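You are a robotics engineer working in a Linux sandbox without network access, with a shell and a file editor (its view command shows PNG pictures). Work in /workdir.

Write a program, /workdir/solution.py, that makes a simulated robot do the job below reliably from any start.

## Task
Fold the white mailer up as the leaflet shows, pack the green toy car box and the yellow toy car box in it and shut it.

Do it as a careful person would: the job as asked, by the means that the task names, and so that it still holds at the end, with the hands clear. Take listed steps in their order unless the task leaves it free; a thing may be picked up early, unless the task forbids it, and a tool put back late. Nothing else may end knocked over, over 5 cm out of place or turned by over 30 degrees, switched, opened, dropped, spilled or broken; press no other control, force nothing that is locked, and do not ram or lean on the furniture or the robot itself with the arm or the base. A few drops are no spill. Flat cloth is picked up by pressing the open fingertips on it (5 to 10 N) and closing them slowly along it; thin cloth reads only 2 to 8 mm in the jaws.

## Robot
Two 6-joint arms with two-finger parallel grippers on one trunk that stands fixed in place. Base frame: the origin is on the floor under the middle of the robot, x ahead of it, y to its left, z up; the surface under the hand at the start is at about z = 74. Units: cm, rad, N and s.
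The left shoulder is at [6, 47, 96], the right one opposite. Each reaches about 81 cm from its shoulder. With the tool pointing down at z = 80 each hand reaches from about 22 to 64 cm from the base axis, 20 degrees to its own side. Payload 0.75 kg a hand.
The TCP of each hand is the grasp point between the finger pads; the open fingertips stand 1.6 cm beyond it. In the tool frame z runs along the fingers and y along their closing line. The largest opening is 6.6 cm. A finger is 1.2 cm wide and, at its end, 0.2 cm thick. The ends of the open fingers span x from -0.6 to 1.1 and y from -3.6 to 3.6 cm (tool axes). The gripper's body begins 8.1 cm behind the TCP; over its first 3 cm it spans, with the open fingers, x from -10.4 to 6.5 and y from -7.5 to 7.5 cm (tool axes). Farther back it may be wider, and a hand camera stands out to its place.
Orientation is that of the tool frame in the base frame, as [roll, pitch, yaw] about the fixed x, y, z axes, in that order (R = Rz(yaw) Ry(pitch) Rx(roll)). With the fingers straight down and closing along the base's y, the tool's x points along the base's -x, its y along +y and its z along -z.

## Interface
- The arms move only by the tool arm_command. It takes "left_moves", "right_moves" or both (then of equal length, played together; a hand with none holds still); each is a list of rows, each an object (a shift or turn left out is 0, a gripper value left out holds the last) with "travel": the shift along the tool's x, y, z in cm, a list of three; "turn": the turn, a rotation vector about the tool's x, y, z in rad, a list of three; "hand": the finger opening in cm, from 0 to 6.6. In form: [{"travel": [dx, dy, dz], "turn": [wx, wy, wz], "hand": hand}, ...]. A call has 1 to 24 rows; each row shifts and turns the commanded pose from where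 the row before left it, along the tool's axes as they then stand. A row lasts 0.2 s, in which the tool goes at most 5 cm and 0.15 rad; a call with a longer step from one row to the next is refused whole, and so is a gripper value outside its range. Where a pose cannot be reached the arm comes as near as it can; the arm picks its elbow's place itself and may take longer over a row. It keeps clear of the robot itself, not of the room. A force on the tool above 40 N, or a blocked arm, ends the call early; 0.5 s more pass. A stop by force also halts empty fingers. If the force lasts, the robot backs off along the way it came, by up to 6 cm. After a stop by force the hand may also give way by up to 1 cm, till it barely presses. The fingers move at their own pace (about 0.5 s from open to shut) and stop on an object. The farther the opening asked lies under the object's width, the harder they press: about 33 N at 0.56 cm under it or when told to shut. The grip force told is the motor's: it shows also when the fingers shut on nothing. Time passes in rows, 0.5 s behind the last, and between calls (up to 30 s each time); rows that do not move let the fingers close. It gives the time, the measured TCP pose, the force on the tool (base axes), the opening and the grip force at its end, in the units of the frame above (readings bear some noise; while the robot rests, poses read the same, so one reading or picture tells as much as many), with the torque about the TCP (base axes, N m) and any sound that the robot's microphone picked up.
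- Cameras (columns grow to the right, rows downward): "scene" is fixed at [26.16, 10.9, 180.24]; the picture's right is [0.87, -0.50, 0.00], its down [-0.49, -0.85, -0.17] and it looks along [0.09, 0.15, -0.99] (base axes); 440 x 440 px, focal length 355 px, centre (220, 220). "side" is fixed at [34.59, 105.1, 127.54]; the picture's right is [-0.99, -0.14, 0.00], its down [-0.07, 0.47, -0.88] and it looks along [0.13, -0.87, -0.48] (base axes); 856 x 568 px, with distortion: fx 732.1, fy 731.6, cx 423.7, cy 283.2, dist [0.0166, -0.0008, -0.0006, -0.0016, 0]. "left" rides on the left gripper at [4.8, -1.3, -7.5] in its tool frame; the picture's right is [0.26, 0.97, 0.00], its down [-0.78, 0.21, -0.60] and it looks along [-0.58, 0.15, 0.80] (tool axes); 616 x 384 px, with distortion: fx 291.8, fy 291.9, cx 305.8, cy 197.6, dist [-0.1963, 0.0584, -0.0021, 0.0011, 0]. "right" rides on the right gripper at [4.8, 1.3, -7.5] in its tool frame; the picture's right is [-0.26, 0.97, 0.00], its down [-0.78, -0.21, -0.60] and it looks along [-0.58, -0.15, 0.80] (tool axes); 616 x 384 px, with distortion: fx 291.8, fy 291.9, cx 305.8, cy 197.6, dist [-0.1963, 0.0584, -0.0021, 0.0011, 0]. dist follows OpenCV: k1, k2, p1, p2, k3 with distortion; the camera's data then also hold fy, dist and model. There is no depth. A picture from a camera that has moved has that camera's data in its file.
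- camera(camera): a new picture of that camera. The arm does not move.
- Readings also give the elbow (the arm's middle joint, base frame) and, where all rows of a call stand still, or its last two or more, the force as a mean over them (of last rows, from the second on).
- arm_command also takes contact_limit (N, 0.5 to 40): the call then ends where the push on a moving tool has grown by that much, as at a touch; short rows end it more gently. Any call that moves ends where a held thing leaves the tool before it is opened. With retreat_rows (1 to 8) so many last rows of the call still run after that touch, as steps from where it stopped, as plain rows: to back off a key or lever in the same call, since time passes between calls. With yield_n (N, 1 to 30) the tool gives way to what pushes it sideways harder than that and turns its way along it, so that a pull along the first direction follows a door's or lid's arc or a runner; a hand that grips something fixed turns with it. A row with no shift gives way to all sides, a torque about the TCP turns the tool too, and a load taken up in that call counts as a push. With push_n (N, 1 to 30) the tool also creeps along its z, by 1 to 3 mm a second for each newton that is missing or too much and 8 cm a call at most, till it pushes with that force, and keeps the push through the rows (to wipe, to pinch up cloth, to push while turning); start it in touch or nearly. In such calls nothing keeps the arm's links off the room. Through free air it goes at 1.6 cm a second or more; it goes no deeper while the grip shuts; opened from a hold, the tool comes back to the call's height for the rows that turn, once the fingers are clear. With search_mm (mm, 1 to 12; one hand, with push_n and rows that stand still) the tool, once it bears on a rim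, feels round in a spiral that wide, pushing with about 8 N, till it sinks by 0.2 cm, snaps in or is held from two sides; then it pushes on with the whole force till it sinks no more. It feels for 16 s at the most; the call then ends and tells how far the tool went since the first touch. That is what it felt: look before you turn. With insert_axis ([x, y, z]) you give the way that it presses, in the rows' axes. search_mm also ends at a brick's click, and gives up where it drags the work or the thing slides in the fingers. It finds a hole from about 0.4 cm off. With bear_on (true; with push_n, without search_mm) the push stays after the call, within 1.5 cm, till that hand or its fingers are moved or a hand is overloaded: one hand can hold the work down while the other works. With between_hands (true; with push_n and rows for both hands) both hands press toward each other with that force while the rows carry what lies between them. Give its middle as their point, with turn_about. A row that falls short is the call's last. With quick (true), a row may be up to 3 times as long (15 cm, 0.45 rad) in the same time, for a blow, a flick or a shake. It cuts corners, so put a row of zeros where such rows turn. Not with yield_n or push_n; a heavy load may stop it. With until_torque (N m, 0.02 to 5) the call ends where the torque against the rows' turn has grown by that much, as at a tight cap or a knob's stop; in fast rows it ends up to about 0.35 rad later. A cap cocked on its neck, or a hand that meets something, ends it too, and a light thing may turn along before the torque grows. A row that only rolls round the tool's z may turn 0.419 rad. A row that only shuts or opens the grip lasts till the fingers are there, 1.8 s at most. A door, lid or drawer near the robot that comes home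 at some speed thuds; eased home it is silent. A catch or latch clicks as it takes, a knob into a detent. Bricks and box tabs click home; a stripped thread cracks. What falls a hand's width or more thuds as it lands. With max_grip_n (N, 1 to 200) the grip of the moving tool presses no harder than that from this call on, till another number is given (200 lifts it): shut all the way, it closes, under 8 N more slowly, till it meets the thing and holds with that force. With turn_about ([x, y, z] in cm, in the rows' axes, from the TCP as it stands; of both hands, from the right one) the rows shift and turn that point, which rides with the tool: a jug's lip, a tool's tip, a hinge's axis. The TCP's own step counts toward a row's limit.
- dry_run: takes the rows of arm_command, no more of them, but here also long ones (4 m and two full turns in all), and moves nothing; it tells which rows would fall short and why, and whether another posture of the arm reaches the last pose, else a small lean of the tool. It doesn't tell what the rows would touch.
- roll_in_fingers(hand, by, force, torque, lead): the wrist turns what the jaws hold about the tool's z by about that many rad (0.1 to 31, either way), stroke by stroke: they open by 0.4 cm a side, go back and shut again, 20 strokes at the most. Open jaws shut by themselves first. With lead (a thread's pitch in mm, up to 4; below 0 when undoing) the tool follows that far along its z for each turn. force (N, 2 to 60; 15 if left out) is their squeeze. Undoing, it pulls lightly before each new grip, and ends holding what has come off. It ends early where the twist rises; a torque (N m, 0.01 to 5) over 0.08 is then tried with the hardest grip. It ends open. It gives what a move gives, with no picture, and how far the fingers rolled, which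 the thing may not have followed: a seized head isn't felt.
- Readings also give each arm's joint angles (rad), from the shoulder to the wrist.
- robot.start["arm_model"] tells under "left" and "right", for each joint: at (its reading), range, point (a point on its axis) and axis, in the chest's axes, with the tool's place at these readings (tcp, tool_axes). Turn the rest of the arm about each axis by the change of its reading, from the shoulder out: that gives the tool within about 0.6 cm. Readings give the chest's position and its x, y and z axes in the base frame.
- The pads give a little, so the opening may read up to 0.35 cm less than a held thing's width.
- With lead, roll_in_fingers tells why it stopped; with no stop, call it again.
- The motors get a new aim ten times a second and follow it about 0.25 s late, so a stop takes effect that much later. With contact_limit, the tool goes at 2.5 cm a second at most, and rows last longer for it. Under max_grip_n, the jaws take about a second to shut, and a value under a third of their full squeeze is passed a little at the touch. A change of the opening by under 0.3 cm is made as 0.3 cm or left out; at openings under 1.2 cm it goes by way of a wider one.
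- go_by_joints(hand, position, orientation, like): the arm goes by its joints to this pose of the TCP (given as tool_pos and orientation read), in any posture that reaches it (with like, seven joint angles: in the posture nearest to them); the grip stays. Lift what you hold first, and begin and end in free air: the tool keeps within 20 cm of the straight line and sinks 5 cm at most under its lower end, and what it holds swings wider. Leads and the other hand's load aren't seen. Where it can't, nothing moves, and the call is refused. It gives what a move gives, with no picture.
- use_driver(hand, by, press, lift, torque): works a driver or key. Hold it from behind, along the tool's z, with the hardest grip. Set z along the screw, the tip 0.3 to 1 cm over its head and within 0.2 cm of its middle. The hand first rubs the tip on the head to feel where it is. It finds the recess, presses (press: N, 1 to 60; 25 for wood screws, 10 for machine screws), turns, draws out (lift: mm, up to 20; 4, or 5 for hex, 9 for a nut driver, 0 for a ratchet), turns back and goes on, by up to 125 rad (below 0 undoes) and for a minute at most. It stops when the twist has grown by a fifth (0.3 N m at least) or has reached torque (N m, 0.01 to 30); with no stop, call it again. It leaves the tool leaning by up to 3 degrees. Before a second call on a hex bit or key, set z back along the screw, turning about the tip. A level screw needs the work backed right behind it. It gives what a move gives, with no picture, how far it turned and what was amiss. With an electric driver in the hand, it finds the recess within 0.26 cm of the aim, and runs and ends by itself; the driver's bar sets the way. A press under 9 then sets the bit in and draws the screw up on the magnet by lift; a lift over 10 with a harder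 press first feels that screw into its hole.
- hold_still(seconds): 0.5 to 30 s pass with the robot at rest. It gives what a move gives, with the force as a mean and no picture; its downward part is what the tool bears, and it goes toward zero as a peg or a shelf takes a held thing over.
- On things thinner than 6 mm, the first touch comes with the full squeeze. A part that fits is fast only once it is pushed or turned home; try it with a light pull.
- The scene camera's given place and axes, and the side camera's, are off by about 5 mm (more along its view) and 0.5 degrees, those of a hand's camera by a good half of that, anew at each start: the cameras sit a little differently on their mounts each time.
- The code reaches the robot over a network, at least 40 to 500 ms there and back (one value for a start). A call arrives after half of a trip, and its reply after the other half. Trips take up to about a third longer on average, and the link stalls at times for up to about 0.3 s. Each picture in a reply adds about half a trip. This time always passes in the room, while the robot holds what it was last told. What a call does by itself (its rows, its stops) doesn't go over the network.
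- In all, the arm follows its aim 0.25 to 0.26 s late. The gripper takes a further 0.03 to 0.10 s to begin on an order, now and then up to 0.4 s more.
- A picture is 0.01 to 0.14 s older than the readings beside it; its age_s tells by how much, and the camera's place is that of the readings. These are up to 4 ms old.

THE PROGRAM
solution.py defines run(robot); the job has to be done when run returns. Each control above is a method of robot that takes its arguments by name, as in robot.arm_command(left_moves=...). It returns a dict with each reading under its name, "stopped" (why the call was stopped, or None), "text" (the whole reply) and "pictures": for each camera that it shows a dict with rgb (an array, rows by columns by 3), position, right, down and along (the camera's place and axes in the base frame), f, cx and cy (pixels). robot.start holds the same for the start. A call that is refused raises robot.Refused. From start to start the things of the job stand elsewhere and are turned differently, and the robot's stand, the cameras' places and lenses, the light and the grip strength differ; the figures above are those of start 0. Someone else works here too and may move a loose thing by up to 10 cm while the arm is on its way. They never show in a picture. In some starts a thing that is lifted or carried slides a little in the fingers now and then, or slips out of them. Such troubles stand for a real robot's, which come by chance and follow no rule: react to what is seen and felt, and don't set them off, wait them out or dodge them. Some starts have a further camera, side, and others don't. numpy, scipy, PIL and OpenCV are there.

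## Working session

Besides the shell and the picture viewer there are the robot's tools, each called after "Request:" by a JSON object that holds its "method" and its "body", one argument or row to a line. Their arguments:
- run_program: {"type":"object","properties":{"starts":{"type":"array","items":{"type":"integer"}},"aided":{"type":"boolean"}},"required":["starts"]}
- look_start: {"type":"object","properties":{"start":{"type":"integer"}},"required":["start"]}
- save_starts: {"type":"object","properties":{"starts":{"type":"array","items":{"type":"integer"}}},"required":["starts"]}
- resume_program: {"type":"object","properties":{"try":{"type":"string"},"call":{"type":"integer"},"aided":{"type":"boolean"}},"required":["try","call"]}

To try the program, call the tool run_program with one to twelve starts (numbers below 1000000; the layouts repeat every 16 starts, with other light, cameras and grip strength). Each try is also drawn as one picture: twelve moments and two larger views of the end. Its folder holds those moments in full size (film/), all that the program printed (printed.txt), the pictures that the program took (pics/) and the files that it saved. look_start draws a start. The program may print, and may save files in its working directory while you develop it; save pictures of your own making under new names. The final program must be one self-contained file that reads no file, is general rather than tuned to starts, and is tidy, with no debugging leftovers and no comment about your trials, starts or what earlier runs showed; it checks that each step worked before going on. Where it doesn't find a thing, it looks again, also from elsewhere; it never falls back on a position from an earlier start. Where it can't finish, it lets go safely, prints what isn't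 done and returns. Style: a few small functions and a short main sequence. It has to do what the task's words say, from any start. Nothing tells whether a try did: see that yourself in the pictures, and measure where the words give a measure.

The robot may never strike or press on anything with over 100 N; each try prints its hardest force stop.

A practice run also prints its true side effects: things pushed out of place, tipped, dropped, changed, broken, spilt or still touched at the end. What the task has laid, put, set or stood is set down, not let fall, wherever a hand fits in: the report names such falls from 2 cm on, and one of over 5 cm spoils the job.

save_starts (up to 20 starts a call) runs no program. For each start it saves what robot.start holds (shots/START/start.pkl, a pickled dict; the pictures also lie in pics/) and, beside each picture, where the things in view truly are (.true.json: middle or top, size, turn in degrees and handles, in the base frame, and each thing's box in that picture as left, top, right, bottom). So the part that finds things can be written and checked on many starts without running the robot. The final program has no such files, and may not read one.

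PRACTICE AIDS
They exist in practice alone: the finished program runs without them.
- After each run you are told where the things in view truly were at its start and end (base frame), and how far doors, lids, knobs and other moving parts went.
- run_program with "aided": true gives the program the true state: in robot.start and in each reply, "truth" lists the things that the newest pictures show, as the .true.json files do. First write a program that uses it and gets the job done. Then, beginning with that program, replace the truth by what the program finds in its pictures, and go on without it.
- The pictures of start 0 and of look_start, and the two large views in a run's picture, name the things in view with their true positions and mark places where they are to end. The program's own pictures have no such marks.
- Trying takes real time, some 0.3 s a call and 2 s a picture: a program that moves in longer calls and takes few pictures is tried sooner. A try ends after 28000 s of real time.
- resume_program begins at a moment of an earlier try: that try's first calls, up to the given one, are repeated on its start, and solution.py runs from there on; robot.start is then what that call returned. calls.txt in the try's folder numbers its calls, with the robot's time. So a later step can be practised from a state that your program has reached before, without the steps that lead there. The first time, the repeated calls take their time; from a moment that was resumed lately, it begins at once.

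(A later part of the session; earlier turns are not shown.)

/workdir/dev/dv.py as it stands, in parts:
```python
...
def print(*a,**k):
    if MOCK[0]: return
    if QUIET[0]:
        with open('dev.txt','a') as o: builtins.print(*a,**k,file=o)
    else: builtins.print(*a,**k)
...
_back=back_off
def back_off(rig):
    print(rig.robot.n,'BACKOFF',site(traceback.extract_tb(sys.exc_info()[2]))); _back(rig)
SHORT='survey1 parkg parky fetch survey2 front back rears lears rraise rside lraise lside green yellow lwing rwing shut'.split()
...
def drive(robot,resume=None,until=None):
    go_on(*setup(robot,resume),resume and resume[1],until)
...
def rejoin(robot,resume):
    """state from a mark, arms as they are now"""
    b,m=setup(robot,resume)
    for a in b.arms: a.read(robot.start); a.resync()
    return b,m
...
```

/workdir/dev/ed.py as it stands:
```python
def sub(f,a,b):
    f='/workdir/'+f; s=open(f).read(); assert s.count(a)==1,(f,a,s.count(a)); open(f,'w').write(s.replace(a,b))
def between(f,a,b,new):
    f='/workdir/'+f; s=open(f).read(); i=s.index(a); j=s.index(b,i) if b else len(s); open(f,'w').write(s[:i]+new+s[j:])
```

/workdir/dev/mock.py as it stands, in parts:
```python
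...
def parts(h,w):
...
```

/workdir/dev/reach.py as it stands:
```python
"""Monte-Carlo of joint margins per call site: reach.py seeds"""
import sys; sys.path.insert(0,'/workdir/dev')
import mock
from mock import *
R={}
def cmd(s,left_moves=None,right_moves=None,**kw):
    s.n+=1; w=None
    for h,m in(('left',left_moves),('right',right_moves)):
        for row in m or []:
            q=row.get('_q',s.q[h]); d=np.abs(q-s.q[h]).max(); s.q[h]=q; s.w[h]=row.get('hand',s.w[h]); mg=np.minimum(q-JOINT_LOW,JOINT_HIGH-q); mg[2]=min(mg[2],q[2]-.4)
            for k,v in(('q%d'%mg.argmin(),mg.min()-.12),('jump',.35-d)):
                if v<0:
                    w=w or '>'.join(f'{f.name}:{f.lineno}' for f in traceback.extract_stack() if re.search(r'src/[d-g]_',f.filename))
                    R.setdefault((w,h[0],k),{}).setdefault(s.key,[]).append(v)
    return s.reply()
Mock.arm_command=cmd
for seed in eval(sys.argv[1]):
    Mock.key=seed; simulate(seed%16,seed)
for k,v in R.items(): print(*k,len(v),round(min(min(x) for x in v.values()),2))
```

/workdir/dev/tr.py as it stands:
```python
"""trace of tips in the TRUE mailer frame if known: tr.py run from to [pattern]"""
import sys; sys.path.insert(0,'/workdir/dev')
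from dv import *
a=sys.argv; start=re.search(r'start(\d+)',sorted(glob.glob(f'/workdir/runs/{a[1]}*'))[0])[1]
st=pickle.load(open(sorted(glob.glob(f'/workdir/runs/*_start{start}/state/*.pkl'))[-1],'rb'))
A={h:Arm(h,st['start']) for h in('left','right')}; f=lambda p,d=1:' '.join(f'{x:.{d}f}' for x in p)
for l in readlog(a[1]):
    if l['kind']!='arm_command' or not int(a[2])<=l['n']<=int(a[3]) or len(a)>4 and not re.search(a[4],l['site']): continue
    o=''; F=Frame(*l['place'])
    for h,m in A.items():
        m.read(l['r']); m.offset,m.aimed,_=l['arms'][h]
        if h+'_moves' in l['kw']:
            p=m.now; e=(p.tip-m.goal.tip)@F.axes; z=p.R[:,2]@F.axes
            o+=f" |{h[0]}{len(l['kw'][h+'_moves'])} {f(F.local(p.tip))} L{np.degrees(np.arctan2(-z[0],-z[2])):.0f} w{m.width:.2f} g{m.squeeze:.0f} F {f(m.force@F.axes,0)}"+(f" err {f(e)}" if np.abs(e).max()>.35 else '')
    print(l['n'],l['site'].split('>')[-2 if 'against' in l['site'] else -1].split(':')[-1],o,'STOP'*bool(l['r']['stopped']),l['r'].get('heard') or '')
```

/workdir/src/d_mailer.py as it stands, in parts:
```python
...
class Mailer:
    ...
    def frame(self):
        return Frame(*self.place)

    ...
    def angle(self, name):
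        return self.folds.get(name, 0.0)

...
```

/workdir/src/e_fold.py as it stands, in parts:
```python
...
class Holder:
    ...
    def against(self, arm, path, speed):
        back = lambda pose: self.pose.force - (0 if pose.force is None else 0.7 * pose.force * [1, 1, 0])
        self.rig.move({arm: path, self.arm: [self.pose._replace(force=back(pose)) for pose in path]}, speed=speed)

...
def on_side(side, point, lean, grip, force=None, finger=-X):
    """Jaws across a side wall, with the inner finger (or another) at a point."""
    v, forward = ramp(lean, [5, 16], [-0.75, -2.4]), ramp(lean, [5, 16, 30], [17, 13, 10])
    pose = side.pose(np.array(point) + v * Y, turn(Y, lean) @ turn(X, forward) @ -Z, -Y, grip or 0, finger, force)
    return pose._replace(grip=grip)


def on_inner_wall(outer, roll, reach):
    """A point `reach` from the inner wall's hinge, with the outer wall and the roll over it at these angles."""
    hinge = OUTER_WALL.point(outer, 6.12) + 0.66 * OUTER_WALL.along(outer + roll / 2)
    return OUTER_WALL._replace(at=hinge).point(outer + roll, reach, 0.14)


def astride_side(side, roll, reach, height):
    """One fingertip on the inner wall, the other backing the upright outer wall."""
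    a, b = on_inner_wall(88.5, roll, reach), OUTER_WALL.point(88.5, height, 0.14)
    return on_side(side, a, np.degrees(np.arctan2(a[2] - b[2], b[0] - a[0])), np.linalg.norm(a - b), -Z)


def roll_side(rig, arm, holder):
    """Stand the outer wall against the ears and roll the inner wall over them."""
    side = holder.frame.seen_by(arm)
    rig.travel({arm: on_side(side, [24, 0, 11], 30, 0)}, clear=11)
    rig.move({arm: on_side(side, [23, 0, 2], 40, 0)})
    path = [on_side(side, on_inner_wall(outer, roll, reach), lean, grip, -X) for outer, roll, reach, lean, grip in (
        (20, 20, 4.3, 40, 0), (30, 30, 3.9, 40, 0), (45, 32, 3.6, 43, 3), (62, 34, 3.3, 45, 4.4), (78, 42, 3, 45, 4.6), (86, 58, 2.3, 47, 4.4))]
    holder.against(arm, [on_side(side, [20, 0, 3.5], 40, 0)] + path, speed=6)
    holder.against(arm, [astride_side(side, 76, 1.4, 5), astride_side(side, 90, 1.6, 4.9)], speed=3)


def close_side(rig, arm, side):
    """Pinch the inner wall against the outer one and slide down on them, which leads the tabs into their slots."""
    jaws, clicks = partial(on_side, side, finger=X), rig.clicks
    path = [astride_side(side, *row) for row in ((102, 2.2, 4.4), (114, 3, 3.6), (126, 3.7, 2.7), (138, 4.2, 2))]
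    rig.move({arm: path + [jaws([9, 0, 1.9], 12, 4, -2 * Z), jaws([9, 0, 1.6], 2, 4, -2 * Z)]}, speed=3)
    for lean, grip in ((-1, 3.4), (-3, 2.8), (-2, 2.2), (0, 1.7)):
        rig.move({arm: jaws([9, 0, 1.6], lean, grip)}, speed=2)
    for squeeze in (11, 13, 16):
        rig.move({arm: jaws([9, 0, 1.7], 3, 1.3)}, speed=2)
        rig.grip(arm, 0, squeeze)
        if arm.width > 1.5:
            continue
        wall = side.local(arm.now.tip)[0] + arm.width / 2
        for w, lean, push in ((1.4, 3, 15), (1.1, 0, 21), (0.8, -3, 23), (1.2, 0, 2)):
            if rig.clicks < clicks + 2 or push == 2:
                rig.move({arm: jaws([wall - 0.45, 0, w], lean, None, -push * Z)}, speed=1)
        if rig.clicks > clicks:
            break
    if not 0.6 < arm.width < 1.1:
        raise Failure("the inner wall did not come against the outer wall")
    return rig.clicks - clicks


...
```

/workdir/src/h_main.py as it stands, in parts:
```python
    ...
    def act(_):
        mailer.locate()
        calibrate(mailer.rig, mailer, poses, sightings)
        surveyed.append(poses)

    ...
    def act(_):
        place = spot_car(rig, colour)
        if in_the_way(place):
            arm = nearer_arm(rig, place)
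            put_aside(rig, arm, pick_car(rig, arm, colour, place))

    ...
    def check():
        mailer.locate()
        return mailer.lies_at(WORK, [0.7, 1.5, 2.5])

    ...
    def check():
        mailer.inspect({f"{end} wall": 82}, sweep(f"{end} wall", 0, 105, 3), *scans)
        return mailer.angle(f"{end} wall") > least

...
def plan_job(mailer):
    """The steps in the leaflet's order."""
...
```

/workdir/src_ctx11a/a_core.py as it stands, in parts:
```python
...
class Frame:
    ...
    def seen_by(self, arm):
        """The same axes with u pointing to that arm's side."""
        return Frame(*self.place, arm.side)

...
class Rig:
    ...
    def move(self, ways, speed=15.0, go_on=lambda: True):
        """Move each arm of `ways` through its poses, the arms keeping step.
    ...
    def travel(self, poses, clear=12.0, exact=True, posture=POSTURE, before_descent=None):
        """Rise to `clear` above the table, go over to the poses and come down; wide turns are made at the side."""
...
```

```bash
cd /workdir; python dev/tr.py 062 503 541 'roll|close|press|take_lid' | cut -c1-150 | tail -22;  python dev/tr.py 061 336 362 'roll|close|press|take_lid' | cut -c1-150; python dev/pic.py 062:435 062:513 2>&1 | tail -1; grep -n "roll_side \|close_side " runs/062*/dev.txt | cut -c1-40
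```

```text
520 288  |r1 4.9 -1.1 3.6 L3 w3.22 g0 F -4 -1 11 err -2.4 -0.3 2.0  
521 288  |r1 5.4 -1.0 3.3 L0 w2.66 g0 F -3 -3 9 err -2.2 -0.3 1.8  
522 288  |r1 5.8 -1.2 3.1 L1 w2.04 g0 F -16 6 2 err -2.1 -0.5 1.6  
523 288  |r1 6.0 -1.3 3.2 L3 w1.63 g0 F -15 5 2 err -2.2 -0.6 1.6  
524 290  |r1 6.1 -1.4 3.4 L6 w1.18 g0 F -15 4 2 err -2.2 -0.6 1.7  
525 291  |r1 6.6 -1.4 3.1 L6 w0.00 g0 F -8 1 3 err -1.7 -0.6 1.4  
526 297  |r12 5.9 -1.7 0.7 L3 w0.00 g0 F 6 -6 11 err -0.3 -0.9 -0.7  
527 297  |r2 5.8 -1.5 0.7 L-0 w0.00 g0 F 4 -5 17 err -0.4 -0.8 -0.4  
528 297  |r2 5.8 -1.5 0.7 L-3 w0.00 g0 F 7 -7 21 err -0.4 -0.8 -0.1  
529 297  |r5 5.7 -1.3 1.1 L0 w0.00 g0 F -10 4 -3 err -0.4 -0.6 -0.1  
530 290  |r6 6.6 -1.8 2.3 L5 w1.18 g0 F -17 4 -3 err -1.7 -1.0 0.6  
531 291  |r1 7.2 -1.5 2.2 L5 w0.00 g0 F -13 4 -5 err -1.2 -0.8 0.4  
532 297  |r9 6.4 -1.2 0.9 L3 w0.00 g0 F 4 -3 10 err -0.4 -0.4 -0.5  
533 297  |r2 6.1 -1.0 0.7 L1 w0.00 g0 F 2 -2 15 err -0.6 -0.3 -0.4  
534 297  |r2 6.0 -1.0 0.7 L-2 w0.00 g0 F 4 -5 19 err -0.7 -0.3 -0.1  
535 297  |r5 6.1 -1.5 1.1 L0 w0.00 g0 F -10 3 -4 err -0.6 -0.7 -0.1  
536 290  |r5 6.6 -1.9 2.3 L5 w1.15 g0 F -16 5 -4 err -1.8 -1.1 0.6  
537 291  |r1 7.1 -1.6 2.2 L5 w0.00 g1 F -9 2 -3 err -1.3 -0.8 0.4  
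538 297  |r9 6.4 -1.2 1.0 L3 w0.00 g1 F 4 -4 11 err -0.2 -0.4 -0.4  
539 297  |r2 6.2 -0.9 0.8 L1 w0.00 g0 F 2 -2 14 err -0.4 -0.2 -0.3  
540 297  |r2 6.1 -0.9 0.7 L-2 w0.00 g1 F 3 -1 17 err -0.6 -0.2 -0.1  
541 297  |r5 6.1 -1.3 1.0 L0 w0.00 g1 F -10 4 -3 err -0.5 -0.6 -0.2  
336 220  |l1 -13.1 14.0 17.1 L-42 w6.59 g0 F 1 -0 -2  
337 221  |l12 -1.4 12.0 13.7 L-43 w1.48 g0 F -2 -2 1  
338 222  |l1 -1.2 11.8 13.8 L-43 w0.30 g33 F -2 -2 3 err 0.3 -0.4 0.2  
339 226  |l11 -1.8 5.9 15.2 L-42 w0.18 g33 F 5 9 2  
340 286  |r13 6.7 -0.9 1.8 L3 w3.89 g1 F 7 -4 3  
341 288  |r1 6.9 -0.9 1.7 L-0 w3.40 g1 F 6 -5 2 err -0.4 -0.1 0.2  
342 288  |r1 7.2 -0.9 1.7 L-2 w2.85 g1 F 6 -4 2 err -0.4 -0.1 0.2  
343 288  |r1 7.4 -1.1 1.8 L-1 w2.18 g4 F 3 -2 0 err -0.5 -0.3 0.2 STOP 
344 288  |r2 7.4 -1.1 1.8 L-1 w2.18 g4 F 2 -1 3 err -0.5 -0.4 0.2 STOP 
345 288  |r2 7.4 -1.1 1.8 L-1 w2.18 g4 F -6 1 4 err -0.5 -0.4 0.2  
346 288  |r1 7.7 -1.3 1.7 L0 w1.81 g0 F 1 -2 1 err -0.4 -0.5 0.1 STOP 
347 288  |r2 7.7 -1.3 1.7 L0 w1.85 g1 F -6 2 -3 err -0.4 -0.6 0.1  
348 290  |r1 8.0 -1.5 1.7 L3 w1.18 g3 F 1 -1 0 err -0.3 -0.7 -0.0 STOP 
349 290  |r3 8.0 -1.3 1.6 L3 w1.18 g3 F 7 -4 4 err -0.3 -0.6 -0.1  
350 291  |r1 8.0 -1.3 1.6 L3 w1.00 g8 F 4 -4 4 err -0.3 -0.5 -0.1  
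351 297  |r3 8.1 -1.2 1.6 L3 w0.89 g15 F 6 -5 20 err -0.0 -0.5 0.2  
352 297  |r2 8.0 -1.2 1.2 L0 w0.93 g16 F 7 -4 24 err -0.1 -0.5 0.1  click, click
353 297  |r4 8.0 -1.2 1.1 L-0 w0.89 g14 F 3 -3 3 err -0.1 -0.5 -0.1  
355 309  |r1 8.0 -1.2 1.1 L-0 w2.77 g0 F 3 -2 -1 err -0.1 -0.4 -0.1  
356 310  |r5 7.9 -1.8 7.5 L-0 w2.77 g0 F 1 1 -3  
357 311  |r2 8.0 -1.9 7.0 L-0 w0.33 g1 F 1 1 3  
358 316  |r7 7.9 -1.8 6.8 L-0 w0.30 g0 F 2 -1 30 err -0.0 -0.2 0.4  
359 317  |r7 7.9 -2.0 7.0 L-0 w0.33 g0 F -1 -1 -5  
360 316  |r7 7.6 -1.8 6.8 L0 w0.37 g1 F -0 1 31 err -0.1 -0.1 0.4  
361 317  |r7 7.6 -1.9 7.0 L-0 w0.33 g0 F -1 -0 -3  
362 318  |r7 17.0 -1.7 9.6 L-1 w0.00 g26 F -7 3 -2 err 0.0 -0.1 -0.4  
IndexError: list index out of range
3:435 roll_side [ 8.05 -2.41  6.31] lean
4:468 close_side [ 7.71 -0.73  1.89] lea
7:507 roll_side [ 7.15 -1.62  7.96] lean
12:589 roll_side [ 7.21 -2.15  7.96] lea
17:669 roll_side [ 7.17 -1.61  7.93] lea
```

```bash
cd /workdir; python - <<'E'
import sys; sys.path.insert(0,'dev')
from ed import *
between('src/e_fold.py','def roll_side(','def close_side(','''ROLL = [  # outer wall, roll and reach on the inner wall; the hand's lean and opening
    (20, 20, 4.3, 40, 0), (30, 30, 3.9, 40, 0), (45, 32, 3.6, 43, 3),
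    (62, 34, 3.3, 45, 4.4), (78, 42, 3.0, 45, 4.6), (86, 58, 2.3, 47, 4.4),
]


def roll_side(rig, arm, holder, rolled):
    """Stand the outer wall against the ears and roll the inner wall over them, unless it is rolled already."""
    side = holder.frame.seen_by(arm)
    rig.travel({arm: on_side(side, [24, 0, 11], 30, 0)}, clear=11)
    if rolled:
        path = [on_side(side, [u, 0, 4], 48, OPEN, finger=X) for u in (19, 9.4)]
    else:
        rig.move({arm: on_side(side, [23, 0, 2], 40, 0)})
        path = [on_side(side, [20, 0, 3.5], 40, 0)]
        path += [on_side(side, on_inner_wall(*row[:3]), *row[3:], force=-X) for row in ROLL]
    holder.against(arm, path, speed=6)
    holder.against(arm, [astride_side(side, 76, 1.4, 5), astride_side(side, 90, 1.6, 4.9)], speed=3)


''')
sub('src/h_main.py','roll_side(rig, arm, holder)','roll_side(rig, arm, holder, mailer.angle(parts[0]) > 38)')
E
cat > solution.py <<'E'
import sys; sys.path.insert(0,'/workdir/dev')
from dv import *
def run(robot):
    b,m=rejoin(robot,('057_start15','rraise')); b.robot.n=541
    import dv
    m.place=np.array([36,5,-88.]); m.folds.update({'back wall':78,'front wall':83})
    dv._back(b)
    S=dict(zip(SHORT,plan_job(m))); S['rside'].check()
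    for k in range(2):
        try: S['rside'].act(k)
        except Failure as e: print(e); back_off(b)
        if S['rside'].check(): break
E
```

```text
(no output)
```

Request:
{"method": "resume_program", "body": {
  "try": "062_start15",
  "call": 541,
  "aided": true
}}

```text
start 15: the program ran to its end; ended at 1486 s after 188 calls; force stops 0; side effects: none; picture: runs/063_start15/film.png
truly, at the start (base frame, cm): white mailer middle [33.2, 21.7, 74.1], turned -116.0 degrees; green toy car box middle [27.2, 47.6, 74.9], turned 12.0 degrees; white mailer inside top [33.5, 21.5, 74.3], turned -116.0 degrees; yellow toy car box middle [37.9, -6.8, 74.9], turned -40.0 degrees; white mailer left front ear middle [30.4, 35.1, 74.1], turned to -0.0 degrees (shut 90.0, open 0.0); white mailer left wall top middle [39.8, 35.5, 74.1], turned to 0.0 degrees (shut 90.0, open 0.0); white mailer left inner wall middle [41.2, 38.5, 74.1], turned to 0.0 degrees (shut 90.0, open 0.0); white mailer left outer wall middle [38.3, 32.4, 74.1], turned to -0.0 degrees (shut 90.0, open 0.0); white mailer right inner wall middle [25.1, 4.9, 74.1], turned to 0.0 degrees (shut 90.0, open 0.0); white mailer right wall top middle [26.6, 7.9, 74.1], turned to 0.0 degrees (shut 90.0, open 0.0); white mailer right outer wall middle [28.0, 10.9, 74.1], turned to -0.0 degrees (shut 90.0, open 0.0); white mailer right back ear middle [36.0, 8.3, 74.1], turned to 0.0 degrees (shut 90.0, open 0.0); white mailer left back ear middle [45.4, 27.9, 74.1], turned to 0.0 degrees (shut 90.0, open 0.0); white mailer front wall middle [25.6, 25.3, 74.1], turned to 0.0 degrees (shut 90.0, open 0.0); white mailer right lid wing middle [44.0, 5.5, 74.1], turned to 0.0 degrees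 (shut 90.0, open 0.0); white mailer right front ear middle [21.0, 15.5, 74.1], turned to -0.0 degrees (shut 90.0, open 0.0)
truly, at the end (base frame, cm): white mailer middle [37.3, 6.1, 74.1], turned -90.0 degrees; green toy car box middle [27.2, 47.6, 74.9], turned 12.0 degrees; white mailer inside top [37.7, 6.1, 74.3], turned -90.0 degrees; yellow toy car box middle [50.6, -25.2, 74.9], turned -11.0 degrees; white mailer left inner wall middle [37.5, 24.7, 74.3], turned to 0.1 degrees (shut 90.0, open 0.0); white mailer left lid wing middle [44.3, 16.0, 85.4], turned to 5.8 degrees (shut 90.0, open 0.0); white mailer right wall top middle [37.3, -6.1, 79.7], turned to 23.5 degrees (shut 90.0, open 0.0); white mailer left wall top middle [37.5, 21.4, 74.2], turned to 0.4 degrees (shut 90.0, open 0.0); white mailer right lid wing middle [44.4, -3.9, 85.4], turned to 0.0 degrees (shut 90.0, open 0.0); white mailer right inner wall middle [37.3, -3.4, 81.2], turned to 75.7 degrees (shut 90.0, open 0.0); white mailer left outer wall middle [37.4, 18.0, 74.2], turned to 0.5 degrees (shut 90.0, open 0.0); white mailer left back ear middle [41.0, 15.0, 77.4], turned to 79.1 degrees (shut 90.0, open 0.0); white mailer left front ear middle [34.0, 14.5, 77.3], turned to 91.5 degrees (shut 90.0, open 0.0); white mailer right outer wall middle [37.3, -4.4, 76.7], turned to 57.6 degrees (shut 90.0, open 0.0); white mailer right back ear middle [40.9, -2.4, 77.4], turned to 89.7 degrees (shut 90.0, open 0.0); white mailer right front ear middle [33.9, -2.3, 77.3], turned to 91.8 degrees (shut 90.0, open 0.0)
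truly, parts that move: white mailer left front ear turns from 90 (shut) to 0 (open) degrees: -0 at the start, -0 to 91.9 on the way, 91.5 at the end; white mailer left wall top turns from 90 (shut) to 0 (open) degrees: 0 at the start, 0 to 0.6 on the way, 0.4 at the end; white mailer left inner wall turns from 90 (shut) to 0 (open) degrees: 0 at the start, 0 to 0.1 on the way, 0.1 at the end; white mailer left outer wall turns from 90 (shut) to 0 (open) degrees: -0 at the start, -0 to 0.5 on the way, 0.5 at the end; white mailer right inner wall turns from 90 (shut) to 0 (open) degrees: 0 at the start, 0 to 131 on the way, 75.7 at the end; white mailer right wall top turns from 90 (shut) to 0 (open) degrees: 0 at the start, -13.5 to 94 on the way, 23.5 at the end; white mailer right outer wall turns from 90 (shut) to 0 (open) degrees: -0 at the start, -0 to 99.4 on the way, 57.6 at the end; white mailer right back ear turns from 90 (shut) to 0 (open) degrees: 0 at the start, 0 to 148.2 on the way, 89.7 at the end
```

```bash
cd /workdir; python dev/summ.py 063; python dev/tr.py 063 560 650 'roll|close|press' | cut -c1-150 | awk 'NR<=36'
```

```text
063_start15 [35 5 -88.] [0.5 0.2 1.2] lbe79 lfe92 lwg6-6 bw76 fw83 l3 rbe84 riw65-5 rwt46+14 row61 [37.8 4.6 -90] roll[90,48,66,92,76] s s close[90,61,119,89,88] press[58,22,76,83,85] [37.6 6.7 -89] riw76-26 rwt22+28 row58 [38.1 5 -90] roll[87,24,79,92,77] close[90,62,118,86,87] press[58,24,76,83,84] [37.3 6.1 -90] riw76-26 rwt24+26
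582 280  |r3 21.9 -2.4 14.0 L20 w6.59 g0 F 1 0 -4  
583 280  |r19 21.8 -2.4 13.9 L30 w0.00 g26 F -3 5 -2  
584 280  |r6 24.1 -2.6 11.0 L30 w0.00 g26 F -1 0 3  
585 280  |r1 24.0 -2.4 11.0 L30 w0.00 g26 F 3 -4 1  
586 287  |l16 -1.0 -5.6 3.0 L-28 w0.18 g33 F -4 -5 14 |r16 7.6 -2.3 6.2 L47 w6.59 g1 F 7 -5 3 err 0.4 0.1 -0.2  
587 288  |l4 -1.2 -5.3 3.0 L-28 w0.18 g33 F -6 -4 14 |r4 8.1 -2.6 5.9 L41 w2.81 g0 F 1 -1 -3  
598 295  |r13 4.3 -1.1 5.3 L7 w4.29 g10 F 9 -8 26 err -2.7 -0.4 3.7  
599 297  |r1 4.3 -1.1 5.3 L5 w4.14 g25 F 3 -6 23 err -3.0 -0.4 3.8  
600 297  |r1 4.3 -1.1 5.3 L4 w4.11 g33 F 3 -6 23 err -3.3 -0.4 3.8  
601 297  |r1 4.8 -1.1 5.5 L5 w3.66 g33 F -9 2 16 err -3.1 -0.3 3.9  
602 297  |r1 5.0 -1.1 5.5 L6 w3.40 g33 F -10 2 15 err -3.1 -0.3 3.9  
603 299  |r1 5.3 -1.1 5.6 L9 w3.07 g30 F -11 2 14 err -3.1 -0.4 3.9  
604 300  |r1 5.4 -1.1 5.6 L9 w3.15 g12 F -6 0 17 err -2.9 -0.3 3.9  
605 299  |r1 5.5 -1.1 5.6 L9 w3.15 g12 F -6 1 16 err -2.9 -0.3 3.8  
606 300  |r1 5.5 -1.1 5.5 L9 w3.11 g11 F -5 -0 16 err -2.8 -0.4 3.8  
607 299  |r1 6.8 -1.4 3.4 L7 w1.44 g1 F -2 0 0 err -1.5 -0.7 1.7 STOP 
608 299  |r6 6.8 -1.4 3.4 L7 w1.44 g0 F -1 1 1 err -1.6 -0.7 1.7 STOP 
609 299  |r6 7.1 -1.1 2.5 L5 w1.18 g2 F -3 -2 4 err -1.3 -0.4 0.8  
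610 300  |r1 7.2 -1.1 2.4 L4 w0.89 g16 F 1 -3 4 err -1.1 -0.3 0.6  
611 306  |r6 7.1 -0.9 2.1 L3 w0.89 g17 F 10 -6 24 err -0.1 -0.2 0.7  
612 306  |r2 7.1 -0.8 1.7 L0 w0.85 g15 F 11 -7 28 err -0.1 -0.1 0.6  
613 306  |r2 7.0 -0.7 1.7 L-2 w0.85 g15 F 15 -9 29 err -0.3 0.0 0.9  
614 306  |r5 6.9 -0.8 1.7 L1 w0.85 g16 F -8 5 0 err -0.3 -0.0 0.5  
616 318  |r1 7.1 -0.8 1.6 L0 w2.85 g0 F -3 2 0 err -0.2 -0.1 0.4  
617 319  |r5 6.5 -1.9 7.9 L0 w2.89 g0 F -0 -0 -3  
618 320  |r2 6.5 -1.8 7.1 L0 w0.33 g0 F -1 1 2  
619 325  |r7 6.4 -1.8 6.9 L1 w0.33 g0 F -4 2 22 err -0.4 -0.1 0.5  
620 326  |r7 6.5 -1.9 7.4 L0 w0.33 g0 F -1 0 -3  
621 325  |r7 6.2 -1.7 6.9 L1 w0.33 g0 F -4 3 22 err -0.3 -0.1 0.5  
622 326  |r7 6.4 -1.8 7.3 L0 w0.33 g0 F -0 1 -3  
623 325  |r8 6.2 -1.8 6.8 L1 w0.33 g0 F -3 3 25 err -0.5 -0.1 0.4  
624 326  |r8 6.5 -1.8 7.5 L0 w0.33 g0 F -2 0 -4  
625 327  |r7 15.7 -1.6 9.8 L0 w0.00 g26 F -6 4 -2  
```

```bash
cd /workdir; cat > solution.py <<'E'
import sys; sys.path.insert(0,'/workdir/dev')
from dv import *
def run(robot): drive(robot)
E
python dev/reach.py 'range(1,13)'
```

```text
[3] drawn
fold_ear:183>against:40 r jump 5 -0.03
__init__:32 l q1 2 -0.02
shut_lid:92>leave:39 l q1 3 -0.06
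roll_side:284 r jump 1 -0.0
roll_side:288>against:40 r jump 1 -0.0
close_side:295 l jump 3 -0.01
stand_clear:86 r q2 1 -0.02
fold_back_wall:156>against:40 r q5 3 -0.03
fold_back_wall:157 r q5 3 -0.03
fold_back_wall:158>against:40 r q5 3 -0.03
__init__:33 l q1 1 -0.01
crease_tuck:53>against:40 l q1 1 -0.01
crease_tuck:56>against:40 l q1 1 -0.01
shut_lid:85>against:40 l q1 1 -0.01
shut_lid:86>against:40 l q1 1 -0.01
shut_lid:88>against:40 l q1 1 -0.01
```

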